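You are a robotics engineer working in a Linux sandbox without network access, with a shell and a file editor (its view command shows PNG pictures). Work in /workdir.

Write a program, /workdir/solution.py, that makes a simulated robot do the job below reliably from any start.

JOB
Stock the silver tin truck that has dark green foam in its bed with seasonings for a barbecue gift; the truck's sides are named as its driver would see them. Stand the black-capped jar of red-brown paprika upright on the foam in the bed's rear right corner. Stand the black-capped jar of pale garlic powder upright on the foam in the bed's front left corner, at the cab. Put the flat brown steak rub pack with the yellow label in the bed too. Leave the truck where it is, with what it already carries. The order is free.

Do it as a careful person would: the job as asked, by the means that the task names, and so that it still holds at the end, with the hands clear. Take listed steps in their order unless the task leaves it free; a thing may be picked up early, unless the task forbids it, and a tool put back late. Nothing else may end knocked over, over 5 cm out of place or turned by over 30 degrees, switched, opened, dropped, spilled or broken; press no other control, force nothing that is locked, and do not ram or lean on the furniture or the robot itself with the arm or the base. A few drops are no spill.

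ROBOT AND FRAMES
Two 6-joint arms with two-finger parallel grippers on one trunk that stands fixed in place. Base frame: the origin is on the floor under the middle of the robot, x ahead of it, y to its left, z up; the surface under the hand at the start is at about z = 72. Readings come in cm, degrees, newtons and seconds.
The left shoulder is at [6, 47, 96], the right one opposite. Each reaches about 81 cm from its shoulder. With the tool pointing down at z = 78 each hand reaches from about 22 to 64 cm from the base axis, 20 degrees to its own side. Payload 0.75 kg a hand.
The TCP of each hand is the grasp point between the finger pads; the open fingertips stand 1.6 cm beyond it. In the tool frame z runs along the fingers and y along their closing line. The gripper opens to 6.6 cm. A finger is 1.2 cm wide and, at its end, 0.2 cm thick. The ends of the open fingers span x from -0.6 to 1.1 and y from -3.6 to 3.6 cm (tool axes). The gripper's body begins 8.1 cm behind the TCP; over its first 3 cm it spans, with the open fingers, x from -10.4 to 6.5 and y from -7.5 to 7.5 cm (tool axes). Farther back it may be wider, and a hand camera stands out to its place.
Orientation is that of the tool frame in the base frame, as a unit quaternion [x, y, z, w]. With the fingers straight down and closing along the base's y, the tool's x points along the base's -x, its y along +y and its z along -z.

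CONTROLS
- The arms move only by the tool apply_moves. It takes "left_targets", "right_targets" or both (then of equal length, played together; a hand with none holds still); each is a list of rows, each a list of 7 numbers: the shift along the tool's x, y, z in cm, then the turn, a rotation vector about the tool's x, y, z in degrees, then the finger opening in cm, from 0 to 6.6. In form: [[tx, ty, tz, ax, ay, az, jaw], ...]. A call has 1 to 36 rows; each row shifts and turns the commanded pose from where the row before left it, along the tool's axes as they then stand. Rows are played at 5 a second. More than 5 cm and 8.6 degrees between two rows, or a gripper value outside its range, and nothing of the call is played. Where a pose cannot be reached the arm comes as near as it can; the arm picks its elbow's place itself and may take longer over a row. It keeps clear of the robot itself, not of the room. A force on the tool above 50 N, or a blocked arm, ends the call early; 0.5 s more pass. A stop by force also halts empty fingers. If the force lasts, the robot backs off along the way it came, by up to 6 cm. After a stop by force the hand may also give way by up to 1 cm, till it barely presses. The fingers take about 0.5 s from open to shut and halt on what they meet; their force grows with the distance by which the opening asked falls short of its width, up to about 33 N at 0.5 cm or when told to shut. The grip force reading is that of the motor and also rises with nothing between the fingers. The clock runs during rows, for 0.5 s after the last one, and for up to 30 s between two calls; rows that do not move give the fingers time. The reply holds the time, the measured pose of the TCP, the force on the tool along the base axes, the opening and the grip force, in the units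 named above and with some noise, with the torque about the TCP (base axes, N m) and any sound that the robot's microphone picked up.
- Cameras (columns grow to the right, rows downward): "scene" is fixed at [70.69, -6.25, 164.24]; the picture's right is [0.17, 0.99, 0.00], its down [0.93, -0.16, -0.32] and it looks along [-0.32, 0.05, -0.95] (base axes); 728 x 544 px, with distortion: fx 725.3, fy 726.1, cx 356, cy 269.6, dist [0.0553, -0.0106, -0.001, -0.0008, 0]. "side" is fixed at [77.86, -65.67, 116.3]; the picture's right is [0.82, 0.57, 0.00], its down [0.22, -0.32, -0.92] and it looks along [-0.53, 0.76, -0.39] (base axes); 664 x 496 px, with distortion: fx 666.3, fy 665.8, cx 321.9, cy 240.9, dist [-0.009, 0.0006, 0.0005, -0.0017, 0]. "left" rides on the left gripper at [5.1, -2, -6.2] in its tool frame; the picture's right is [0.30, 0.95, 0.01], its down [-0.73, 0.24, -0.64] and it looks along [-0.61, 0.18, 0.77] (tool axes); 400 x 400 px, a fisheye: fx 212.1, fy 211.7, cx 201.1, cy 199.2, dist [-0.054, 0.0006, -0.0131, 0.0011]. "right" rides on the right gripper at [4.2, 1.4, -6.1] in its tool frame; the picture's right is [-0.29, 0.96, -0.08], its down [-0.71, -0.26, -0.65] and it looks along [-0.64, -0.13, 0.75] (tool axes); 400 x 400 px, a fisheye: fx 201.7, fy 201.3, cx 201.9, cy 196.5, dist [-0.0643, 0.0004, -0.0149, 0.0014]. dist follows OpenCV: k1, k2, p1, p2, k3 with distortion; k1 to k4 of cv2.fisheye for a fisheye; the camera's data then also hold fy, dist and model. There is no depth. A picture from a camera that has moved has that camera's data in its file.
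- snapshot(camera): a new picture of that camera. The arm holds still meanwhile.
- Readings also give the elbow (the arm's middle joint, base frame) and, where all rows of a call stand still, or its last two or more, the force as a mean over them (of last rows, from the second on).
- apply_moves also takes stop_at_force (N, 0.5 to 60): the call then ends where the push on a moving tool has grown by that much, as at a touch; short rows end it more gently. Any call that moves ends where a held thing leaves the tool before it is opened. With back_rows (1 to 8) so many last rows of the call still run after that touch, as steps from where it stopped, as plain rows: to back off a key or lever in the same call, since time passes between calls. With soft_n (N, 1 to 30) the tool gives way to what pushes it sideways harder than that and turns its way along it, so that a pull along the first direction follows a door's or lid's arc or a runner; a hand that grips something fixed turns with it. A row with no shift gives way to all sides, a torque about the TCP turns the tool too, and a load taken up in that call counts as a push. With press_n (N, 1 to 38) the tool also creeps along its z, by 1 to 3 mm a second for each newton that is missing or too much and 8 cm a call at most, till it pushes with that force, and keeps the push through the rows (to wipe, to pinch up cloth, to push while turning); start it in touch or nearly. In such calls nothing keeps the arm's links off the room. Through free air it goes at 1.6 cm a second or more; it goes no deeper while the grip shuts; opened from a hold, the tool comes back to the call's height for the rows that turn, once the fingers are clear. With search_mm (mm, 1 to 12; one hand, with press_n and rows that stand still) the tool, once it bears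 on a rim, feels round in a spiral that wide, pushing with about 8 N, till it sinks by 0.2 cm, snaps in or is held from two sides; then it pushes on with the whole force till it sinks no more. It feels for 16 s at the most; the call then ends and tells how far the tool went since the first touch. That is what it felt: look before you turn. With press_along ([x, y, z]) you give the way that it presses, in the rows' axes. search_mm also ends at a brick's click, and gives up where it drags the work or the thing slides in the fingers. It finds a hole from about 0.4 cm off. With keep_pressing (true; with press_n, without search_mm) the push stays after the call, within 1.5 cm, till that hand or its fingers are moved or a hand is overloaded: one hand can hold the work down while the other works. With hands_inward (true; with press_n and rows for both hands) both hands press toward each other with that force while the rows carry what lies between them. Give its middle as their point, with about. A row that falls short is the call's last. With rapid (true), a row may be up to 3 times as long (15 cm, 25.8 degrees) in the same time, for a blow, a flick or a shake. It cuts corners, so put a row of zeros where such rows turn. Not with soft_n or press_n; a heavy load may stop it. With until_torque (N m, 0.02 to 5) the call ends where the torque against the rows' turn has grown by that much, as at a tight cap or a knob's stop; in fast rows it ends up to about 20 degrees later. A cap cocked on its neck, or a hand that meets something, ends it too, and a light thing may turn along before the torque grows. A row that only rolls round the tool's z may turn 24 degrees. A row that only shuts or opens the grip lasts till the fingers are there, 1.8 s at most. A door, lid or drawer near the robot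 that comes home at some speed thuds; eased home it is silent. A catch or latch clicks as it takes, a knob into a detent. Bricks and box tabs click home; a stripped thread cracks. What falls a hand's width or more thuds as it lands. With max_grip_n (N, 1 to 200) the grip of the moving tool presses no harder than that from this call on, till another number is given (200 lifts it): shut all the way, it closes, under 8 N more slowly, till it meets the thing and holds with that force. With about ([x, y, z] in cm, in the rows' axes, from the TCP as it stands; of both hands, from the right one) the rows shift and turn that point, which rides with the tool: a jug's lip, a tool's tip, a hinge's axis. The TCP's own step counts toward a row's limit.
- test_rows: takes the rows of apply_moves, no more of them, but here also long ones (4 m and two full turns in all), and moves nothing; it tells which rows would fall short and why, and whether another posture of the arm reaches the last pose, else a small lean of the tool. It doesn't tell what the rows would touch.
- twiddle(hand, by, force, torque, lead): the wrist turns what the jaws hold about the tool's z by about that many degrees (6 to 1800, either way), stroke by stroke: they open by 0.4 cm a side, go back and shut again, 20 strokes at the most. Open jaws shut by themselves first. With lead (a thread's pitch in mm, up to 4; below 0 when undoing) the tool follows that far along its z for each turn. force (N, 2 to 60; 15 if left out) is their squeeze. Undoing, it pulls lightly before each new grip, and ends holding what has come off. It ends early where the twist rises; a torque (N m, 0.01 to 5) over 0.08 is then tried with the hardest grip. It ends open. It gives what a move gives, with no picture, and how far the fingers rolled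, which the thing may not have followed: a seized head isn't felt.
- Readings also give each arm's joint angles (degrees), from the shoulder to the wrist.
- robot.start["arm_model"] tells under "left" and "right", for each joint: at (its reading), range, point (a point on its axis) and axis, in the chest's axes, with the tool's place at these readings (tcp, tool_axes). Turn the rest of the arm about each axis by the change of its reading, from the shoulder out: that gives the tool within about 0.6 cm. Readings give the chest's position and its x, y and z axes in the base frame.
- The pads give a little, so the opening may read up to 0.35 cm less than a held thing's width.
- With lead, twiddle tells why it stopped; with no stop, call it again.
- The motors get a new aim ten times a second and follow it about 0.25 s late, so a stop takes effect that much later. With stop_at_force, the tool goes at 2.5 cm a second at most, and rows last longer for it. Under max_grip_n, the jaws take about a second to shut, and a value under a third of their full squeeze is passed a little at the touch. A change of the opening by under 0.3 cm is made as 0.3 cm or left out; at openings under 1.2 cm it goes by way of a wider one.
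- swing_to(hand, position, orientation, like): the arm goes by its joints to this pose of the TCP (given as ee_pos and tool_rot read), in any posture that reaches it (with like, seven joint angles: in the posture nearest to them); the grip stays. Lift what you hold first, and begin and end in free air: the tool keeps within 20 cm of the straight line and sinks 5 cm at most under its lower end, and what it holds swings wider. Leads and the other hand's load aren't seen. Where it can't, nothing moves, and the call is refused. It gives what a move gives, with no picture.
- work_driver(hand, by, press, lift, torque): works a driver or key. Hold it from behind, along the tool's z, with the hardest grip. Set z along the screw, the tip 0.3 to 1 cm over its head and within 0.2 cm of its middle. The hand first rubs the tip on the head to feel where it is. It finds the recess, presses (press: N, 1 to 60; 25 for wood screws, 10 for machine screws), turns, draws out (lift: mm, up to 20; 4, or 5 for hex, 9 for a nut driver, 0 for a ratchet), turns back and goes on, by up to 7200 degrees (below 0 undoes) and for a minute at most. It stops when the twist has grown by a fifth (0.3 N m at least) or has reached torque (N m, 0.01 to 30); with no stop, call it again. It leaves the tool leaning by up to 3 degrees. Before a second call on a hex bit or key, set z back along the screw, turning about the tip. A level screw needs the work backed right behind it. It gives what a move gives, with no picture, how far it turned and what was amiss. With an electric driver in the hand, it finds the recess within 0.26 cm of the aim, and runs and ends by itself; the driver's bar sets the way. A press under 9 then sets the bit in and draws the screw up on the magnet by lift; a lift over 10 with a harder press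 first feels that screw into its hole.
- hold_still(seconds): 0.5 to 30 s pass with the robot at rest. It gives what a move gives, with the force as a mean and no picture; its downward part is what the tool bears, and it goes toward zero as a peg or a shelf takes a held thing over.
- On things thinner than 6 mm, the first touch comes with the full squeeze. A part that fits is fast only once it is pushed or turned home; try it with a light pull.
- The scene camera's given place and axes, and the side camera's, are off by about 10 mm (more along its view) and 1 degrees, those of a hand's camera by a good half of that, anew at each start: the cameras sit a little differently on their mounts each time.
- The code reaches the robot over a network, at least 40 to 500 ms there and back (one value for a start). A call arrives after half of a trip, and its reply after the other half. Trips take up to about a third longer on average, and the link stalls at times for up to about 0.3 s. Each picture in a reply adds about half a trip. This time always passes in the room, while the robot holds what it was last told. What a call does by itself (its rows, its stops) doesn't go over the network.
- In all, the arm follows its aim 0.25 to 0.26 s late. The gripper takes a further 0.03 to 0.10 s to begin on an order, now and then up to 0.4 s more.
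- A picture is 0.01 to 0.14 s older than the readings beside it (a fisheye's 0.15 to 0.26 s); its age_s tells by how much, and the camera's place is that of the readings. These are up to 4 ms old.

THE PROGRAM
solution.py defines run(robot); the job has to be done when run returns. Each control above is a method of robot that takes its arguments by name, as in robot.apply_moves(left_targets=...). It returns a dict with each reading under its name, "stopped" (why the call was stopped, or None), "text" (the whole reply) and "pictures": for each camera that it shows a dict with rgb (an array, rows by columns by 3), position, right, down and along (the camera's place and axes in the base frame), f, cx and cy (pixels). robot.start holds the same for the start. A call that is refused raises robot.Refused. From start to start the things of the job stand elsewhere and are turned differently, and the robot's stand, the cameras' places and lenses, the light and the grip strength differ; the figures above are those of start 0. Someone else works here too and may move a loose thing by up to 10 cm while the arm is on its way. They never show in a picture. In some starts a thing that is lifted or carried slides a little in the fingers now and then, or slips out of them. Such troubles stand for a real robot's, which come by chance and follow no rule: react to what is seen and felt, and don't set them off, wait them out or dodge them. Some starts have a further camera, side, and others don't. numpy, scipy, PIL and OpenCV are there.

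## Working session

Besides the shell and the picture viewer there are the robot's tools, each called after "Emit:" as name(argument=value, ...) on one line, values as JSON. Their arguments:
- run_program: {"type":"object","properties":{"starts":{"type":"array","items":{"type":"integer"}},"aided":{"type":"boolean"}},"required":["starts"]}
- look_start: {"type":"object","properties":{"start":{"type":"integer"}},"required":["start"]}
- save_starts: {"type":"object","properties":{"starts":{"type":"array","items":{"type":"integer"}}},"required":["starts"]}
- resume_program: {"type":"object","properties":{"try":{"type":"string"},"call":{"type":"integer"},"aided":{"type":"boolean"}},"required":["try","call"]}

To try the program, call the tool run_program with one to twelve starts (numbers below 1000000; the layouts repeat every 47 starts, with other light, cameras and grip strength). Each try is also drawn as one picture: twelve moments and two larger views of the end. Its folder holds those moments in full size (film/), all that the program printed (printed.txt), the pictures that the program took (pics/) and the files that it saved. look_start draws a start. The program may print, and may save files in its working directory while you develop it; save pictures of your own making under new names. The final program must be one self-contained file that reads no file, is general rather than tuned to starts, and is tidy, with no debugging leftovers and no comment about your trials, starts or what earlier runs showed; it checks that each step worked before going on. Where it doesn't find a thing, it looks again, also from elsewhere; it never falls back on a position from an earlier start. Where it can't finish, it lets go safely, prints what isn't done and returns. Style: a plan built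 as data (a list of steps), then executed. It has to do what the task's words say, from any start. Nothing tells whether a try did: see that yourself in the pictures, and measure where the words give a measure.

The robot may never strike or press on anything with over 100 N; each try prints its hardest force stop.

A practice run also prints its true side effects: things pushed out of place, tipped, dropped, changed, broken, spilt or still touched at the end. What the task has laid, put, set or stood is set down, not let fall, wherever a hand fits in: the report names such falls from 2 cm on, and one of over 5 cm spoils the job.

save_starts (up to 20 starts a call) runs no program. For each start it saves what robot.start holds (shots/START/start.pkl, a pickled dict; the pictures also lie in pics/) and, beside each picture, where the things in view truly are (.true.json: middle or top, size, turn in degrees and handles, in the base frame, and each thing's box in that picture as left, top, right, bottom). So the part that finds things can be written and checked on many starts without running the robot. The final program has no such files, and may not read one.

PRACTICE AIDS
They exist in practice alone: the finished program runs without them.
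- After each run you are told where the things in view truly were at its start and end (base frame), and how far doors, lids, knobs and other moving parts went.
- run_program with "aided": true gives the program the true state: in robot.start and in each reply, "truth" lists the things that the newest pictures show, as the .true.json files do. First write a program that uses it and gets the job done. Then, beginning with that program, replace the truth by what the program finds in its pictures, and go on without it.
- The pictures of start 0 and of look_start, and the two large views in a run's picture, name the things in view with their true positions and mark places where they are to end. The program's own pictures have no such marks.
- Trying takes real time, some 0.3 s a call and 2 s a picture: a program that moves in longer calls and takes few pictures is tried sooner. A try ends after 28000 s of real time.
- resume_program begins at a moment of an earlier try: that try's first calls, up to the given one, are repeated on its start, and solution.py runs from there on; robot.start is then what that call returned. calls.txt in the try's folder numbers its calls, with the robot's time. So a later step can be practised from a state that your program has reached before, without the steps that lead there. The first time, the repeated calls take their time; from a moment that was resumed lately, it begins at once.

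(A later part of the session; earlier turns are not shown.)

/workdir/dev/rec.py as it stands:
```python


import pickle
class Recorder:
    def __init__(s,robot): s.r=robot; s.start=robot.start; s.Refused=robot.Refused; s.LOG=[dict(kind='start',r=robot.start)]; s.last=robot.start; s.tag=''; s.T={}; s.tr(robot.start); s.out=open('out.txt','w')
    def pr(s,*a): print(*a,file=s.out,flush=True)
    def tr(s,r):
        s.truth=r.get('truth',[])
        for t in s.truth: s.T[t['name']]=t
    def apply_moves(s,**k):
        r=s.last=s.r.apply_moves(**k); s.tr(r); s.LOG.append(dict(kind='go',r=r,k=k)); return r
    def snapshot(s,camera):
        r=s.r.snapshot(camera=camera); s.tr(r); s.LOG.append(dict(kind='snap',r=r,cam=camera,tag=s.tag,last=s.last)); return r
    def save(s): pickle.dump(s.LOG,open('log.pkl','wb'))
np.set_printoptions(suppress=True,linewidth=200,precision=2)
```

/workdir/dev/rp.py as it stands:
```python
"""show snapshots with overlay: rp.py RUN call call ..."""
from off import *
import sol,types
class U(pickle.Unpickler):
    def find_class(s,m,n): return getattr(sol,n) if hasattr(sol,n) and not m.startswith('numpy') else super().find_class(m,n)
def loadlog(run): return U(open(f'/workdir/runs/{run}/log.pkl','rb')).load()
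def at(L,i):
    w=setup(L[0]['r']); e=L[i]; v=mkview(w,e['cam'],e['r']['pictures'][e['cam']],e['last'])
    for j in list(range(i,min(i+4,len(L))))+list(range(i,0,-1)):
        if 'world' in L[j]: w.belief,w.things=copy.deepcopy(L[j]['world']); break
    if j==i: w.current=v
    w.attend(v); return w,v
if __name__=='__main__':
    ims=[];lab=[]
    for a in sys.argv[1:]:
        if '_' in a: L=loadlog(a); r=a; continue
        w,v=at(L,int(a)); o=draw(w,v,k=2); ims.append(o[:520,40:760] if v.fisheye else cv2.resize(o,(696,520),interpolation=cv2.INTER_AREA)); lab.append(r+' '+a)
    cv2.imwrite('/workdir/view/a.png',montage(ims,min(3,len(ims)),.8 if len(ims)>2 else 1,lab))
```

Emit:
run_program(starts=[3,8], aided=true)

```text
start 3: the program crashed; ended at 296 s after 125 calls; force stops 0; side effects: none; picture: runs/009_start3/film.png
truly, at the start (base frame, cm): paprika jar middle [46.2, -22.9, 76.6], turned -74.0 degrees; truck bed's rear right corner top [45.4, 9.2, 76.5], turned -88.0 degrees; garlic jar middle [39.1, 19.1, 76.7], turned -137.0 degrees; truck bed's front left corner top [51.0, -1.7, 76.3], turned -88.0 degrees; steak rub pack middle [34.7, -17.1, 76.6], turned 21.0 degrees; gift truck bed top [48.1, 4.0, 76.8], turned -88.0 degrees; jar cap middle [39.1, 19.1, 80.7], turned -137.0 degrees; gift truck rear right wheel middle [41.2, 8.2, 74.7], turned to 0.0 degrees (shut 0.0, open 360.0); lemon candy bar middle [51.6, 6.9, 79.3], turned 25.0 degrees; cocoa candy bar middle [51.7, 5.1, 79.3], turned 25.0 degrees; floral foam block middle [48.1, 4.0, 75.3], turned -88.0 degrees; jar cap middle [46.2, -22.9, 80.5], turned -74.0 degrees; paper shred tuft middle [52.1, 9.8, 77.3]; paper shred tuft middle [53.6, 1.2, 78.9];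 gift truck front right wheel middle [42.0, -11.1, 74.7], turned to 0.0 degrees (shut 0.0, open 360.0); gift truck rear left wheel middle [54.6, 8.7, 74.7], turned to 0.0 degrees (shut 0.0, open 360.0)
truly, at the end (base frame, cm): paprika jar middle [46.2, -22.9, 76.6], turned -74.0 degrees; truck bed's rear right corner top [45.4, 9.5, 76.5], turned -88.0 degrees; garlic jar middle [51.0, -1.4, 80.8], turned 146.0 degrees; truck bed's front left corner top [51.0, -1.4, 76.3], turned -88.0 degrees; steak rub pack middle [34.7, -17.1, 76.6], turned 21.0 degrees; gift truck bed top [48.0, 4.3, 76.8], turned -88.0 degrees; jar cap middle [46.2, -22.9, 80.5], turned -74.0 degrees; gift truck front right wheel middle [42.0, -10.8, 74.7], turned to -5.6 degrees (shut 0.0, open 360.0); paper shred tuft middle [53.7, -30.1, 73.1]; tin gift truck middle [48.3, -1.1, 78.5], turned -88.0 degrees; gift truck front left wheel middle [55.4, -10.3, 74.7], turned to -5.6 degrees (shut 0.0, open 360.0); jar cap middle [51.0, -1.4, 84.8], turned 146.0 degrees; mint candy bar middle [50.4, -38.6, 72.8], turned -86.0 degrees; cherry candy bar middle [61.7, -35.2, 72.8], turned -53.0 degrees; paper shred tuft middle [52.4, 2.0, 77.5]; wooden heart middle [46.3, -47.5, 72.5], turned -74.0 degrees
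truly, parts that move: gift truck rear right wheel turns from 0 (shut) to 360 (open) degrees: 0 at the start, -5.6 to 0 on the way, -5.6 at the end; gift truck front right wheel turns from 0 (shut) to 360 (open) degrees: 0 at the start, -5.6 to 0 on the way, -5.6 at the end; gift truck rear left wheel turns from 0 (shut) to 360 (open) degrees: 0 at the start, -5.6 to 0 on the way, -5.6 at the end; gift truck front left wheel turns from 0 (shut) to 360 (open) degrees: 0 at the start, -5.6 to 0 on the way, -5.6 at the end
CRASH
Traceback (most recent call last):
  File "solution.py", line 1395, in run
    R.save()
    ~~~~~~^^
  File "solution.py", line 1350, in save
    def save(s): pickle.dump(s.LOG,open('log.pkl','wb'))
                 ~~~~~~~~~~~^^^^^^^^^^^^^^^^^^^^^^^^^^^^
_pickle.PicklingError: Can't pickle <class '<run_path>.Belief'>: import of module '<run_path>' failed

start 8: the program crashed; ended at 624 s after 175 calls; force stops 0; side effects: none; picture: runs/009_start8/film.png
truly, at the start (base frame, cm): paprika jar middle [47.1, -23.1, 76.9], turned 77.0 degrees; truck bed's rear right corner top [43.5, 12.4, 77.0], turned -85.0 degrees; garlic jar middle [41.4, 23.5, 77.2], turned -25.0 degrees; truck bed's front left corner top [49.8, 1.7, 76.8], turned -85.0 degrees; steak rub pack middle [22.2, -16.9, 77.3], turned -63.0 degrees; gift truck bed top [46.5, 7.3, 77.3], turned -85.0 degrees; jar cap middle [47.1, -23.1, 80.7], turned 77.0 degrees; jar cap middle [41.4, 23.5, 81.2], turned -25.0 degrees; gift truck front right wheel middle [41.2, -8.3, 75.2], turned to 0.0 degrees (shut 0.0, open 360.0); tin gift truck middle [47.0, 1.9, 79.1], turned -85.0 degrees; gift truck rear right wheel middle [39.4, 11.1, 75.2], turned to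 0.0 degrees (shut 0.0, open 360.0); lemon candy bar middle [49.9, 10.4, 79.9], turned 6.0 degrees; cocoa candy bar middle [50.1, 8.6, 79.9], turned 18.0 degrees; gift truck front left wheel middle [54.6, -7.0, 75.2], turned to 0.0 degrees (shut 0.0, open 360.0); paper shred tuft middle [50.2, 13.4, 77.8]; paper shred tuft middle [48.6, -32.7, 73.6]
truly, at the end (base frame, cm): paprika jar middle [47.1, -23.1, 76.9], turned 77.0 degrees; truck bed's rear right corner top [43.5, 12.4, 77.0], turned -85.0 degrees; garlic jar middle [41.4, 23.5, 77.2], turned -25.0 degrees; truck bed's front left corner top [49.8, 1.7, 76.8], turned -85.0 degrees; steak rub pack middle [22.2, -16.9, 77.3], turned -63.0 degrees; gift truck bed top [46.5, 7.3, 77.3], turned -85.0 degrees; jar cap middle [41.4, 23.5, 81.2], turned -25.0 degrees; gift truck rear right wheel middle [39.4, 11.1, 75.2], turned to 0.0 degrees (shut 0.0, open 360.0); lemon candy bar middle [49.9, 10.4, 79.9], turned 6.0 degrees; cocoa candy bar middle [50.1, 8.6, 79.9], turned 18.0 degrees; floral foam block middle [46.5, 7.3, 75.8], turned -85.0 degrees; paper shred tuft middle [50.2, 13.4, 77.8]; paper shred tuft middle [52.2, 4.8, 79.5]; gift truck rear left wheel middle [52.8, 12.4, 75.2], turned to 0.0 degrees (shut 0.0, open 360.0); wooden heart middle [40.2, -50.1, 72.9], turned -110.0 degrees; hot glue stick middle [53.7, -56.8, 78.2], turned 164.0 degrees
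truly, parts that move: gift truck front right wheel turns from 0 (shut) to 360 (open) degrees: 0 at the start, 0 to 0 on the way, 0 at the end; gift truck rear right wheel turns from 0 (shut) to 360 (open) degrees: 0 at the start, 0 to 0 on the way, 0 at the end; gift truck front left wheel turns from 0 (shut) to 360 (open) degrees: 0 at the start, 0 to 0 on the way, 0 at the end; gift truck rear left wheel turns from 0 (shut) to 360 (open) degrees: 0 at the start, 0 to 0 on the way, 0 at the end
CRASH
Traceback (most recent call last):
  File "solution.py", line 1395, in run
    R.save()
    ~~~~~~^^
  File "solution.py", line 1350, in save
    def save(s): pickle.dump(s.LOG,open('log.pkl','wb'))
                 ~~~~~~~~~~~^^^^^^^^^^^^^^^^^^^^^^^^^^^^
_pickle.PicklingError: Can't pickle <class '<run_path>.Belief'>: import of module '<run_path>' failed
```

```bash
cd /workdir; wc -l src/*.py dev/hook.py dev/rec.py dev/rp.py; tail -n 60 runs/009_start3/out.txt
```

```text
  161 src/a_geometry.py
  217 src/b_shapes.py
   93 src/c_view.py
  265 src/d_world.py
  114 src/e_finder.py
  119 src/f_rig.py
  136 src/g_planner.py
  231 src/h_job.py
   44 dev/hook.py
   15 dev/rec.py
   18 dev/rp.py
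 1413 total
 72  197 > stock garlic jar  
 72  197 grip gar {} 1.92 left 32 8.32 4.21
 72  197 grip gar {'reach_thing': False} 0.20 right
 72  197 > pick garlic jar  
 75  208 trk gar 0.18 .58/.77/.30 r0.01|.58/.70/.30 r0.01  est[-15.46  -8.45  -4.59] ln[-0.  0.] err[-0.05  0.02  0.01] tilt0 low-4.6
 76  210 settle [0.9 0.3 2.6]
 77  210 trk gar 0.46 .62/.80/.73 r0.01|.63/.73/.73 r0.01  est[-15.48  -8.48  -4.59] ln[-0.  0.] err[-0.07 -0.01  0.01] tilt0 low-4.6
 78  214 settle [-1.3  0.4 -0.9]
 79  214 trk gar 0.40 .55/.94/.72 r0.02|.56/.97/.71 r0.02  est[-15.5   -8.51  -4.58] ln[-0.  0.] err[-0.09 -0.04  0.02] tilt0 low-4.6
 80  216 settle [-1.2  0.5 -0.8]
 82  218 trk gar 0.39 .55/1.34/.70 r0.03|.57/.28/.69 r0.03  est[-15.45  -8.46  -4.48] ln[ 1.1 -0.1] err[ 0.03 -0.    0.02] tilt1 low-4.6
 82  218 > put_down left truck  est[-15.45  -8.46  -4.48] ln[ 1.1 -0.1] err[ 0.03 -0.    0.02] tilt1 low-4.6 
 86  229 trk gar 0.38 .47/2.22/.52 r0.04|.49/1.29/.87 r0.04  est[ 3.95 -1.3   2.35] ln[4.4 1.9] err[ 0.54  0.19 -0.57] tilt1 low2.9
 86  229 trk tru 0.00 .91/1.30/.00|.91/1.12/.00|.91/1.12/.00 
 92  238 settle [ 4.2 -0.3  8.1] [-0.4  0.8 -4.1] [-1.2 -1.2  4.8] [ 4.9 -0.5  7.3] [1.4 2.6 0.6] [-1.9 -1.4 -0.7]
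 93  238 trk gar 0.31 .44/.22/.78|.46/.25/.76 r0.05  est[ 3.72 -1.09  0.78] ln[ 0. -2.] err[ 0.67  0.16 -0.53] tilt5 low1.1
 93  238 trk tru 0.00 .92/1.47/.00|.90/1.18/.00|.90/1.18/.00 
 96  243 settle [-0.7 -4.3  5.5] [3.6 0.6 1.8] [ 0.2  1.1 -1. ]
 97  243 trk gar 0.00 .44/1.05/.80|.42/2.23/.80  est[5.83 0.04 0.59] ln[ 0.3 -0.4] err[ 0.65  0.09 -0.51] tilt4 low0.9
 97  243 trk tru 0.00 .86/1.71/.00|.85/1.41/.00|.85/1.42/.00 
 98  246 settle [1.1 0.7 0.2]
 99  246 trk gar 0.43 .52/.95/.83 r0.05|.42/1.52/.79  est[5.82 1.37 0.37] ln[-0.9 -0.1] err[ 0.61  0.14 -0.53] tilt4 low0.7
 99  246 trk tru 0.00 .00/.00/.00|.00/.00/.00|.00/.00/.00 
102  251 settle [-1.5 -1.1  0.4] [ 2.4  2.  -0.3] [0.  0.1 0.1]
103  251 trk gar 0.41 .50/.41/.81 r0.05|.49/.11/.82 r0.05  est[5.85 2.66 0.33] ln[ 0.6 -1.1] err[ 0.61  0.15 -0.57] tilt3 low0.7
103  251 trk tru 0.00 .00/.00/.00|.00/.00/.00|.00/.00/.00 
110  260 settle [ 0.3 -1.5  3. ] [1.7 3.4 1.6] [ 2.6 -1.1  2. ] [ 1.  -0.9  0.1] [-0.8  0.2  1.8] [ 2.2 -1.   2.7] [ 0.3  0.  -1.5]
111  262 > let_go left  est[ 6.1   2.84 -0.96] ln[-0.2 -0.5] err[ 0.29  0.1  -0.56] tilt3 low-0.6 
114  268 > inspect garlic jar left  
119  281 trk gar 0.84 .81/1.74/.71/.48/.70/.54 r0.01|.80/.88/.71/.49/.59/.53 r0.01  est[ 5.89  2.86 -0.5 ] ln[-1.6 -0.6] err[-0.03  0.01 -0.01] tilt0 low-0.5
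119  281 > stock paprika jar  
119  281 grip pap {} 0.85 right 39 8.14 4.06
119  281 grip pap {'reach_thing': False} 0.01 left
119  281 > pick paprika jar  
125  295 trk pap 0.00 .61/1.18/.11|.36/.69/.09  est[26.87 -3.08 -4.6 ] ln[-0.  0.] err[-0.25 -0.33  0.  ] tilt0 low-4.6
125  295 !! the paprika jar is no longer where it was
Traceback (most recent call last):
  File "solution.py", line 1391, in run
    try: _run(R)
         ~~~~^^^
  File "solution.py", line 1336, in run
    Job(robot).execute(PLAN)
    ~~~~~~~~~~~~~~~~~~^^^^^^
  File "solution.py", line 1331, in execute
    self.stock(step)
    ~~~~~~~~~~^^^^^^
  File "solution.py", line 1371, in g
    r=f(*a,**k)
  File "solution.py", line 1305, in stock
    self.pick(step, grip)
    ~~~~~~~~~^^^^^^^^^^^^
  File "solution.py", line 1371, in g
    r=f(*a,**k)
  File "solution.py", line 1249, in pick
    raise Setback(f"the {name} is no longer where it was")
<run_path>.Setback: the paprika jar is no longer where it was

125  295 end gar  est[ 5.89  2.86 -0.5 ] ln[-1.6 -0.6] err[-0.03  0.01 -0.01] tilt0 low-0.5
125  295 end pap  est[26.87 -3.08 -4.6 ] ln[-0.  0.] err[-0.25 -0.33  0.  ] tilt0 low-4.6
125  295 end ste  est[ 20.71 -14.22  -4.59] ln[-0.  0.] err[-0.21 -0.19  0.06] tilt0 low-4.6
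```

```bash
cd /workdir; cat src/h_job.py
```

```text
# ---------------------------------------------------------------- the job

@dataclass
class Step:
    """Stand a thing at a place in the truck's frame."""
    name: str
    shape: Shape
    place: tuple        # of its foot
    yaws: range         # how it may be turned there
    approach: list      # where the foot passes on its way there, relative to that place
    grip_force: float
    leeway: float       # how far from the place it may end
    most_lean: float


PLAN = [
    Step("garlic jar", Jar(red=False), (5.8, 2.65, -0.47), range(0, 360, 8),
         [(-2.4, -4.0, 4), (-2.0, -4.0, 1.2), (-0.15, -2.6, 0.95), (-0.1, -1.2, 0.9), (0, 0, 0.85)], 25, 2.0, 4),
    Step("paprika jar", Jar(red=True), (-5.25, -2.42, -0.3), range(0, 360, 8),
         [(0.4, 0.3, 4), (0, 0, 1)], 25, 2.0, 4),
    Step("steak rub pack", Pack(), (2.6, -2.2, 0), range(60, 121, 10),
         [(0, 0, 4), (0, 0, 0.9)], 10, 9.0, 180),
]
ATTEMPTS = 7
TRUCK_VIEWS = [(0, 20, 30), (-35, 30, 23), (0, 38, 23), (40, 30, 22), (10, 10, 23)]    # swing, tilt, reach
LOOKOUTS = [(38, 28), (38, -22), (33, 2), (30, -12), (50, -35), (50, 35), (28, -38), (28, 38), (55, 5), (55, -12)]


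class Job:
    def __init__(self, robot):
        self.rig = Rig(robot)
        self.world = self.rig.world
        self.views = []     # pictures that show things where they now are
        self.sure = set()   # things whose place is known

    # Moving and looking

    def travel(self, hand, target):
        """Up, across and down."""
        rig = self.rig
        for pose in overpass(self.world, hand, rig.tool(hand), target, rig.openings[hand]) + [target]:
            if not np.allclose(relative(pose, rig.tool(hand)), np.eye(4), atol=[0.05, 0.05, 0.05, 1]):
                rig.move(hand, pose, 1.6 if self.world.load(hand) else 2.5)

    def park(self, *hands):
        for hand in hands:
            side = 1 if hand == "left" else -1
            target = tool_pose((40, 46 * side, 102), -50 * side, 12)
            if distance(self.rig.tool(hand), target) > 7:
                self.travel(hand, target)

    def go(self, hand, target):
        self.park(*(other for other in HANDS if other != hand))
        self.travel(hand, target)

    def look_at(self, point, swing, tilt, reach, hand=None):
        hand = hand or HANDS[int(point[1] < 0)]
        self.go(hand, vantage(self.world, hand, np.array(point), swing, tilt, reach))
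        self.views.append(self.rig.snapshot(hand))
        return self.views[-1]

    def look_afresh(self):
        self.park(*HANDS)
        self.views = [self.rig.snapshot(camera) for camera in ("scene", *HANDS)]

    def look_further(self, count):
        x, y = LOOKOUTS[count % len(LOOKOUTS)]
        self.look_at((x, y, self.world.belief["table"][0] + 4), -30 * np.sign(y), 20, 30)

    # Finding things

    def survey(self):
        """Find the truck, and calibrate both arms and all cameras on it."""
        world = self.world
        self.look_afresh()
        before, refuted = copy.deepcopy(world.belief), []
        for count in range(len(LOOKOUTS)):
            if find(world, self.views[-1:] if count else self.views[:1], "truck", Truck(), Truck.postures, refuted):
                if all(self.calibrate(hand) for hand in HANDS):
                    return
                world.belief = copy.deepcopy(before)
                del world.things["truck"]
            self.look_further(-1 - count)
        raise Setback("the truck was not found")

    def calibrate(self, hand):
        middle = apply(self.world.pose("truck"), (2, 0, 1))
        return self.world.calibrate([self.look_at(middle, *wishes, hand) for wishes in TRUCK_VIEWS]) > 0.5

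    def follow_truck(self, view):
        """Check that the truck is where it was, or nearly."""
        return self.track([view], "truck", [(0.03, 0.1), (0.5, 2), (2, 6)])

    def track(self, views, name, doubts):
        """Confirm a thing, allowing for more and more of a shift and a turn. Tells whether it is there."""
        world, thing = self.world, self.world.things[name]
        before, outcomes = world.belief, []
        for doubt in doubts:
            world.belief = copy.deepcopy(before)
            world.belief.loosen((name, "pose"), resting_spread(thing.shape, world.pose(name, self.rig), *doubt))
            outcomes.append((confirm(world, views, name) * 0.88 ** len(outcomes), world.belief))
        support, belief = max(outcomes, key=lambda outcome: outcome[0])
        world.belief = belief if support else before
        return support

    def inspect(self, name, hand=None, rise=0.0, tip=0.0):
        """Look closely from two sides at where a thing should be. Tells whether it is there."""
        middle = apply(self.world.pose(name), 5 * Z)
        views = [self.look_at(middle, swing, 30, 19, hand) for swing in (35, -35)]
        return self.track(views, name, [(0.3, 6, rise, tip), (1, 20, 2 * rise, 3 * tip)]) > 0.5

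    def locate(self, step):
        """Find a thing in the pictures at hand, or else in more and more new ones."""
        world, name = self.world, step.name
        refuted = [world.pose(other) for other in self.sure]
        if name in world.things:
            last_seen = world.pose(name, self.rig)[:2, 3]
            del world.things[name]
            self.look_afresh()
            for swing in (30, -30):
                self.look_at((*last_seen, world.belief["table"][0] + 4), swing, 20, 30)
        for count in range(len(LOOKOUTS)):
            if find(world, self.views, name, step.shape, step.shape.postures, refuted):
                guess = world.pose(name)
                if self.inspect(name):
                    self.sure.add(name)
                    return
                refuted += [guess] * (count % 2)
                del world.things[name]
            self.look_further(count + 3)
        raise Setback(f"the {name} was not found")

    # Handling things

    def pick(self, step, grip):
        world, rig, name, hand = self.world, self.rig, step.name, grip.hand
        above = world.pose(name) @ grip.pose
        self.go(hand, raised(rig.chains[hand], above, above[2, 3] + 8))
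        rig.set_jaws(hand, grip.opening)
        for rise in (4.5, 0, 0):
            if not self.track([rig.snapshot(hand)], name, [(0.1, 1), (0.8, 10)]):
                raise Setback(f"the {name} is no longer where it was")
            rig.settle(hand, shift(z=rise) @ world.pose(name) @ grip.pose)
        hold = relative(rig.tool(hand), world.pose(name))
        rig.set_jaws(hand, 0, rows=6, max_grip_n=step.grip_force)
        if abs(rig.openings[hand] - grip.width) > 0.7:
            raise Setback(f"the fingers missed the {name}")
        world.put(name, step.shape, hand, hold, np.zeros(6))
        self.follow_load(hand)

    def follow_load(self, hand):
        """Check that the hand still holds its load, and measure how."""
        name, view = self.world.load(hand), self.rig.snapshot(hand)
        self.track([view], name, [(0.15, 1, 0.1, 1), (0.6, 3, 0.7, 8)])
        return view

    def put_down(self, hand, carrier, place, yaws, approach):
        world, rig, name = self.world, self.rig, self.world.load(hand)

        def tool_for(offset, yaw):
            return world.pose(carrier) @ shift(*np.add(place, offset)) @ turn(yaw * Z) @ np.linalg.inv(world.hold(name))

        def best_yaw():
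            tools = [tool_for(0, yaw) for yaw in yaws]
            cost, index = cheapest(world, hand, tools, rig.openings[hand] + 1, name, least_gap=-0.1)
            if cost == np.inf:
                raise Setback(f"the {name} cannot be stood there with this grip")
            return yaws[index]

        yaw = best_yaw()
        self.go(hand, tool_for(approach[0], yaw))
        for offset in approach[1:] + approach[-1:]:
            view = self.follow_load(hand)
            if carrier == "truck":
                self.follow_truck(view)
            rig.settle(hand, tool_for(offset, yaw), world.hold(name)[:3, 3], 0.12 if offset == approach[-1] else 0.25, 0.5)
        rig.move(hand, tool_for(-0.4 * Z, yaw), 0.25)
        self.let_go(hand)

    def let_go(self, hand):
        world, rig, name = self.world, self.rig, self.world.load(hand)
        pose = relative(world.pose("table"), world.pose(name, rig))
        world.put(name, world.things[name].shape, "table", shift(*pose[:3, 3]) @ turn(bearing(pose[:, 0]) * Z), np.zeros(6))
        rig.set_jaws(hand, rig.openings[hand] + 1.6)
        rig.move(hand, rig.tool(hand) @ shift(z=-4.5), 0.6)
        rig.set_jaws(hand, OPEN, rows=1)
        if not self.inspect(name, hand, 0.3, 3):
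            raise Setback(f"the {name} did not stay where it was put")

    def stock(self, step):
        """Take a thing to its place, or else to where the hand that reaches that place can take it."""
        world, name = self.world, step.name
        place = step.place * world.scale("truck")
        yaws = [*step.yaws, *(yaw + 180 for yaw in step.yaws if not step.shape.is_round)]
        goals = [world.pose("truck") @ shift(*place) @ turn(yaw * Z) for yaw in yaws]
        grip = best_grip(world, name, goals)
        if grip.cost < best_grip(world, name, goals, reach_thing=False).cost + 3.5:
            self.pick(step, grip)
            self.put_down(grip.hand, "truck", place, yaws, step.approach)
        else:
            spot, yaws = bare_spot(world, self.views, name), range(0, 360, 15)
            grip = best_grip(world, name, [shift(*spot) @ turn(yaw * Z) for yaw in yaws])
            if grip.cost == np.inf:
                raise Setback(f"no hand can take the {name}")
            self.pick(step, grip)
            self.put_down(grip.hand, "table", spot * (1, 1, 0), yaws, [(0, 0, 4), (0, 0, 0.9)])

    def is_done(self, step):
        if step.name not in self.sure:
            return False
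        pose = self.world.pose(step.name)
        miss = relative(self.world.placement("truck"), pose)[:3, 3] - step.place
        return in_bed(self.world, apply(pose, 4 * Z)) and np.linalg.norm(miss) < step.leeway and lean(pose) < step.most_lean

    def execute(self, plan):
        self.survey()
        for count in range(3):
            self.look_further(count)
        for step in plan[::-1]:
            self.locate(step)
        for step in plan:
            for _ in range(2):
                if not self.is_done(step):
                    self.stock(step)
        self.park(*HANDS)


def run(robot):
    Job(robot).execute(PLAN)
```

```bash
cd /workdir; cat src/a_geometry.py src/b_shapes.py
```

```text
"""Stock the tin gift truck with a jar of paprika, a jar of garlic powder and a steak rub pack.

Outline models of the truck, the goods and the fingers are matched to every picture. One Kalman
filter turns the matches into the places of the things and the errors of arms and cameras.
Lengths are in cm and angles in degrees; poses are 4 x 4 matrices.
"""
import copy
import itertools
import time
from dataclasses import dataclass

import cv2
import numpy as np
from scipy.spatial.transform import Rotation

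HANDS = ("left", "right")
OPEN = 6.6
X, Y, Z = np.eye(3)


# ---------------------------------------------------------------- geometry

def unit(vectors):
    return vectors / (np.linalg.norm(vectors, axis=-1, keepdims=True) + 1e-12)


def pose_of(position=(0, 0, 0), rotation=np.eye(3)):
    pose = np.eye(4)
    pose[:3, :3], pose[:3, 3] = rotation, position
    return pose


def shift(x=0.0, y=0.0, z=0.0):
    return pose_of((x, y, z))


def turn(vector):
    return pose_of(rotation=cv2.Rodrigues(np.radians(vector))[0])


def twist(six):
    return shift(*six[:3]) @ turn(six[3:])


def turn_of(pose):
    return Rotation.from_matrix(pose[:3, :3]).as_rotvec(degrees=True)


def apply(pose, points):
    return np.asarray(points, float) @ pose[:3, :3].T + pose[:3, 3]


def relative(base, pose):
    return np.linalg.solve(base, pose)


def bearing(vector):
    return np.degrees(np.arctan2(vector[1], vector[0]))


def level(angle):
    """Horizontal unit vectors with these bearings."""
    angle = np.radians(angle)
    return np.stack([np.cos(angle), np.sin(angle), 0 * angle], -1)


def wrap(angle, period=360):
    return (angle + period / 2) % period - period / 2


def lean(pose):
    return np.degrees(np.arccos(np.clip(pose[2, 2], -1, 1)))


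def distance(a, b):
    return np.linalg.norm(a[:3, 3] - b[:3, 3])


def blend(a, b, part):
    pose = a @ turn(part * turn_of(relative(a, b)))
    pose[:3, 3] += part * (b[:3, 3] - a[:3, 3])
    return pose


def tool_pose(position, heading, tilt):
    """Fingers down, then tipped towards the heading; they close along a level line."""
    return shift(*position) @ turn(heading * Z) @ turn((180 - tilt) * Y)


class Chain:
    """Kinematics of one arm."""

    def __init__(self, model, chest):
        self.used = np.linalg.norm(model["axis"], axis=1) > 0.5
        self.rest = np.array(model["at"])[self.used]
        self.limits = np.array(model["range"])[self.used]
        self.points = apply(chest, model["point"])[self.used]
        self.axes = unit(np.array(model["axis"])[self.used]) @ chest[:3, :3].T
        tool_axes = Rotation.from_matrix(np.transpose(model["tool_axes"]))
        self.tool = chest @ pose_of(model["tcp"], tool_axes.as_matrix())
        self.shoulder = self.points[1]

    def links(self, joints):
        """The tool's pose, and the point and the axis of each joint."""
        pose, points, axes = np.eye(4), [], []
        for point, axis, angle in zip(self.points, self.axes, joints - self.rest):
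            points.append(apply(pose, point))
            axes.append(pose[:3, :3] @ axis)
            hinge = turn(axis * angle)
            hinge[:3, 3] = point - hinge[:3, :3] @ point
            pose = pose @ hinge
        return pose @ self.tool, np.array(points), np.array(axes)

    def forward(self, joints):
        return self.links(joints)[0]

    def inverse(self, target, joints):
        """The joint angles near the given ones that come closest to the target."""
        joints = np.array(joints, float)
        for _ in range(40):
            pose, points, axes = self.links(joints)
            spin = cv2.Rodrigues(target[:3, :3] @ pose[:3, :3].T)[0].ravel()
            error = np.r_[target[:3, 3] - pose[:3, 3], 20 * spin]
            if np.linalg.norm(error) < 2e-3:
                break
            rates = np.c_[np.cross(axes, pose[:3, 3] - points), 20 * axes]
            step = np.degrees(np.linalg.solve(rates @ rates.T + 0.3 * np.eye(6), rates @ error))
            joints += step / max(1, np.abs(step).max() / 25)
        return joints

    def posture(self, target):
        """The joint angles, elbow up and wrist bent down, that reach the target, or None."""
        _, points, _ = self.links(self.rest)
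        wrist = apply(target @ np.linalg.inv(self.tool), points[4]) - self.shoulder
        upper, fore = np.linalg.norm(points[[2, 4]] - points[[1, 2]], axis=1)
        if not 18 < np.linalg.norm(wrist) < upper + fore - 0.3:
            return None

        def arm_angles(span):
            length = np.linalg.norm(span)
            at_shoulder = np.arccos((upper ** 2 + length ** 2 - fore ** 2) / (2 * upper * length))
            at_elbow = np.arccos((upper ** 2 + fore ** 2 - length ** 2) / (2 * upper * fore))
            return np.array([self.axes[0, 2] * bearing(span),
                             -np.degrees(np.arcsin(span[2] / length) + at_shoulder), -np.degrees(at_elbow)])

        joints = np.r_[self.rest[:3] + arm_angles(wrist) - arm_angles(points[4] - self.shoulder), 0, 0, 0]
        straight, _, axes = self.links(joints)
        frame = np.column_stack([axes[3], axes[4], np.cross(axes[3], axes[4])])
        bend = Rotation.from_matrix(frame.T @ target[:3, :3] @ straight[:3, :3].T @ frame)
        joints[3:] = bend.as_euler("XYX", degrees=True) * (1, 1, np.sign(axes[3] @ axes[5]))
        return joints if np.all((joints > self.limits[:, 0]) & (joints < self.limits[:, 1])) else None

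    def glide(self, first, last, step):
        """Joint angles that take the tool along a straight line, starting and ending gently."""
        start, end = self.forward(first), self.forward(last)
        count = int(max(distance(start, end) / step, np.abs(last - first).max() / 5)) + 1
        path = []
        for part in (1 - np.cos(np.linspace(0, np.pi, count + 1)[1:])) / 2:
            joints = first + part * (last - first)
            path.append(self.inverse(pose_of(blend(start, end, part)[:3, 3], self.forward(joints)[:3, :3]), joints))


# ---------------------------------------------------------------- shapes

BRIGHT, COOL = 0, 1     # the picture channels in which edges are sought

# Ranges of log brightness, log red/green and log green/blue, all relative to the table.
COLOURS = {
    "black": [(-4.0, -0.05, -0.05), (-1.15, 0.09, 0.09)],
    "neutral": [(-4.0, -0.06, -0.05), (1.0, 0.05, 0.08)],
    "brown": [(-1.3, 0.09, 0.07), (-0.3, 0.38, 0.34)],
    "warm": [(-1.4, 0.02, 0.11), (0.1, 0.35, 1.5)],
    "cold": [(-4.0, -1.0, -1.0), (1.0, 0.04, 0.18)],
    "foam": [(-1.6, -0.22, 0.05), (-0.7, -0.1, 0.18)],
    "tin": [(-1.0, -0.06, -0.05), (-0.35, 0.01, 0.04)],
    "bare": [(-0.3, -0.04, -0.04), (1.0, 0.04, 0.04)],
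}


@dataclass
class Edge:
    """Points along an edge, their tangents, and the side on which the channel is lower."""
    points: np.ndarray
    tangents: np.ndarray
    low_side: np.ndarray
    channel: int = BRIGHT


def lattice(xs, ys, zs):
    return np.array(list(itertools.product(xs, ys, zs)), float)


def line(start, end, low_side, channel=BRIGHT, spacing=0.35):
    start, span = np.array(start, float), np.subtract(end, start)
    count = max(3, int(np.linalg.norm(span) / spacing))
    points = start + np.outer((np.arange(count) + 0.5) / count, span)
    return Edge(points, np.tile(unit(span), (count, 1)), np.tile(low_side, (count, 1)), channel)


def arc(centre, radius, first, last, inward=1, upward=0, channel=BRIGHT):
    count = max(3, int(np.radians(last - first) * radius / 0.3))
    angles = first + (last - first) * (np.arange(count) + 0.5) / count
    spokes = level(angles)
    return Edge(centre + radius * spokes, level(angles + 90), upward * Z - inward * spokes, channel)


def box_outline(eye, box, channel=BRIGHT):
    """The edges of a box that stand against the background."""
    box = np.array(box, float)
    facing = np.array([eye < box[0], eye > box[1]])
    edges = []
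    for axis, a, b in itertools.product(range(3), (0, 1), (0, 1)):
        i, j = (axis + 1) % 3, (axis + 2) % 3
        if facing[a, i] != facing[b, j]:
            ends, inward = box.copy(), np.zeros(3)
            ends[:, i], ends[:, j] = box[a, i], box[b, j]
            inward[[i, j]] = 1 - 2 * a, 1 - 2 * b
            edges.append(line(*ends, inward, channel))
    return edges


def crossings(origins, directions, boxes):
    """How far along each ray it enters and leaves each box."""
    reach = (boxes - origins[:, None, None]) / (directions[:, None, None] + 1e-9)
    return reach.min(2).max(2), reach.max(2).min(2)


def beside(edges, eye, box):
    """Those parts of the edges that the eye sees neither before nor behind the box."""
    parts = []
    for edge in edges:
        enter, leave = crossings(edge.points, eye - edge.points, box[None])
        keep = enter[:, 0] > leave[:, 0]
        parts.append(Edge(edge.points[keep], edge.tangents[keep], edge.low_side[keep], edge.channel))
    return parts


@dataclass
class Hold:
    """A way to take a thing near its top."""
    spins: tuple    # the hand's headings in the thing's frame
    width: float
    depth: float    # of the grasp point below the top
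    retreat: float  # of the hand from that point
    cost: float


class Shape:
    """A model with edges(eye) and, if it is searched for, coloured patches(eyes)."""
    stretches = np.zeros((0, 3))    # the ways in which its size varies
    stretch_spread = []
    least_match = 0.45              # the share of its edges that a picture has to show
    foot = 0.0                      # the height of its origin over what it stands on
    screens = np.zeros((0, 2, 3))   # boxes that hide what is behind them
    solids = np.zeros((0, 2, 3))    # boxes that the hands keep out of
    is_round = False


class Truck(Shape):
    """Origin in the middle of the foam's top, x towards the cab, y to the driver's left."""
    stretches, stretch_spread = np.ones((1, 3)), [0.025]
    foot = 4.55
    bed = np.array([8.05, 5.25])
    key_point, key_colour = np.array([0, -1.5, 0]), "foam"
    postures = [np.eye(4)]
    screens = np.array([
        [(8.3, -5.0, -3), (12.4, 5.0, 6.4)], [(12.4, -4.9, -3), (17.7, 4.9, 2.6)],
        [(-7.8, -5.1, -3.5), (8.3, 5.1, -0.3)], [(-7.95, -5.1, -1), (-7.9, 5.1, 1.1)],
        [(-7.8, 5.25, -1), (7.9, 5.3, 1.1)], [(-7.8, -5.3, -1), (7.9, -5.25, 1.1)],
        [(-7.8, -6.2, 1.3), (7.9, -5.8, 1.35)], [(-3.5, 2.1, 0), (0, 5.1, 6.7)],
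        [(0, 4.3, 0), (6.2, 6.6, 2.8)], [(-8.2, 3.2, 0), (-3, 5.1, 1.4)]])
    solids = np.array([
        [(8.05, -5.4, -5), (13, 5.4, 6.8)], [(13, -7, -5), (19.5, 7, 3.3)], [(-8.3, -7.5, -5), (13, 7.5, -0.3)],
        [(-8.3, -6.5, -1), (-8.05, 6.5, 1.5)], [(-8.3, -6.5, -1), (8, -5.25, 1.7)],
        [(-8.3, 4.8, -1), (8, 6.5, 2.9)], [(-3.6, 2.0, 0), (0, 5.2, 6.9)]])

    def edges(self, eye):
        slot = np.array([(0.57, -2.12, -0.14), (4.46, -2.12, -0.14), (4.46, -1.28, -0.14), (0.57, -1.28, -0.14)])
        edges = [line(a, b, np.cross(Z, b - a)) for a, b in zip(slot, np.roll(slot, -1, axis=0))]
        edges += [arc((2.23, 2.47, -0.14), 1.17, 0, 360), arc((5.86, 2.69, -0.14), 2.08, 0, 360),
                  line((-8.07, -5.29, 1.29), (-8.07, 5.29, 1.29), X)]
        for side in (-1, 1):
            inner, outer = np.array([(0, side * 5.29, 1.24), (0, side * 6.49, 1.66)])
            edges += [line(rim - 7.8 * X, rim + 7.8 * X, inner - outer) for rim in (inner, outer)]
            edges.append(line(inner - 8.16 * X, outer - 8.16 * X, X))
        cab = box_outline(eye, [(8.08, -5.36, 2), (12.92, 5.36, 6.75)])
        hood = box_outline(eye, [(13.2, -5.22, 0), (18.35, 5.22, 2.77)])
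        roof = [edge for edge in cab if edge.points[0, 2] > 6]
        pillar = [edge for edge in cab if edge.tangents[0, 2] and edge.points[0, 0] < 9 and edge.points[0, 1] > 0]
        return edges + roof + pillar + [edge for edge in hood if edge.points[0, 2] > 2 and edge.points[-1, 0] > 14]

    def patches(self, eyes):
        return [("foam", lattice([-7, -4], [-4, -1, 1.5], [0])), ("foam", lattice([0, 3, 5.5], [-4, 0], [0])),
                ("tin", lattice([9, 12], [-4, 0, 4], [6.7])), ("tin", lattice([15, 17.3], [-4, 0, 4], [2.9]))]


class Jar(Shape):
    """Origin in the middle of the foot. The spice shows between the cap and the label's mustard band."""
    stretches, stretch_spread = np.array([(1, 1, 1), (0, 0, 1)]), [0.05, 0.012]
    is_round = True
    height = 9.12
    key_point, key_colour = 8.4 * Z, "black"
    postures = [np.eye(4), shift(z=2.0) @ turn(90 * X)]
    screens = solids = np.array([[(-1.9, -1.9, 0), (1.9, 1.9, 9.3)]])
    holds = [Hold(range(0, 360, 10), 4.2, depth, 0, cost) for depth, cost in ((1.1, 0), (0.5, 0.8), (-0.1, 2))]

    def __init__(self, red):
        self.red = red

    def edges(self, eye):
        towards = bearing(eye)
        half = np.degrees(np.arccos(min(1, 2.0 / np.hypot(*eye[:2]))))
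        near, far = (towards - half, towards + half), (towards + half, towards + 360 - half)
        edges = [arc(self.height * Z, 2.03, *(far if eye[2] > self.height else near), 1, -1)]
        if half > 30:
            front = towards - 0.7 * half, towards + 0.7 * half
            edges += [arc(0.1 * Z, 1.87, *(far if eye[2] < 0 else near), 1, 1),
                      arc(7.26 * Z, 2.02, *front, 0, 1), arc(4.49 * Z, 1.97, *front, 0, 1, COOL)]
            for out in level(np.array(near)):
                edges += [line(2.02 * out + 7.4 * Z, 2.02 * out + 8.9 * Z, -out),
                          line(1.97 * out + 0.4 * Z, 1.97 * out + 6.1 * Z, -out)]
        return edges

    def front(self, eyes, heights):
        """Points at these heights on the side that faces each eye."""
        spokes = level(bearing(eyes.T)[:, None] + np.linspace(-50, 50, 5))
        return np.concatenate([1.97 * spokes + height * Z for height in heights], axis=1)

    def patches(self, eyes):
        return [("black", lattice([-0.9, 0.9], [-0.9, 0.9], [8.7])), ("black", self.front(eyes, [8.2])),
                ("warm", self.front(eyes, [5.3, 6.4])), ("neutral", self.front(eyes, [1.2, 3.2]))]


class Pack(Shape):
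    """Origin in the middle of the foot, x along its width; a thin seam stands on its top."""
    stretches, stretch_spread = np.array([(1, 0, 0), (0, 0, 1)]), [0.035, 0.035]
    least_match = 0.38
    height = 8.5
    key_point, key_colour = 5.5 * Z, "brown"
    postures = [np.eye(4), shift(z=0.6) @ turn(90 * X)]
    screens = solids = np.array([[(-1.85, -0.6, 0), (1.85, 0.6, 8.7)]])
    holds = [Hold((0, 180), 1.2, 1.8, 0, 0), Hold((90, 270), 3.7, 1.8, 0, 1.5), Hold((90, 270), 3.7, 3, 1.5, 3)]

    def edges(self, eye):
        body = np.array([(-1.74, -0.5, 0.03), (1.74, 0.5, 7.73)])
        seam = np.array([(-1.77, -0.16, 7.9), (1.77, 0.16, 8.45)])
        outline = box_outline(eye, body) + box_outline(eye, body, COOL)
        return beside(outline, eye, seam) + beside(box_outline(eye, seam), eye, body)

    def patches(self, eyes):
        across = level(bearing(eyes.T) + 90)[:, None]
        flank, spine = across * (1.6 + 1.4 * np.abs(across[..., :1])), lattice([0], [0], [0, 2, 4, 6])
        return [("brown", lattice([-1.3, 0, 1.3], [0], [4.5, 6, 7.3])), ("warm", lattice([-1.3, 0, 1.3], [0], [1, 2.6])),
                ("cold", spine + flank), ("cold", spine - flank)]


class Fingers(Shape):
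    """Both fingers of a hand, in the tool's frame."""
    least_match = 0.55
    middle = 0.35   # where the pads' middle lies along x

    def __init__(self, opening):
        self.half = opening / 2
        slabs = np.array([[(-0.4 - 0.15 * back, self.half - 0.15, 0.8 - back),
                           (1.3 + 0.2 * back, self.half + 0.8 + 0.5 * back, 1.8 - back)] for back in range(10)])
        self.screens = np.vstack([slabs, slabs * (1, -1, 1)])
        corners = np.vstack([lattice([-0.2 - 0.22 * back, 0.9 + 0.22 * back],
                                     [self.half, self.half + 0.2 + 0.38 * back], [1.6 - back])
                             for back in (0, 0.7, 1.5, 2.5, 3.5, 5, 7)])
        self.corners = np.vstack([corners, corners * (1, -1, 1)])

    def edges(self, eye):
        lines = np.array([[(-0.05, -0.03, 1.6), (0.75, -0.03, 1.6), -Z],
                          [(-0.07, -0.03, 1.5), (-1.65, 0.39, -3), (1, 0.2, 0)],
                          [(0.99, -0.02, 1.5), (1.73, 1.4, -2), (-1, -1, 0)]])
        lines[:, :2, 1] += self.half
        return [line(*parts, spacing=0.2) for parts in np.vstack([lines, lines * (1, -1, 1)])]
```

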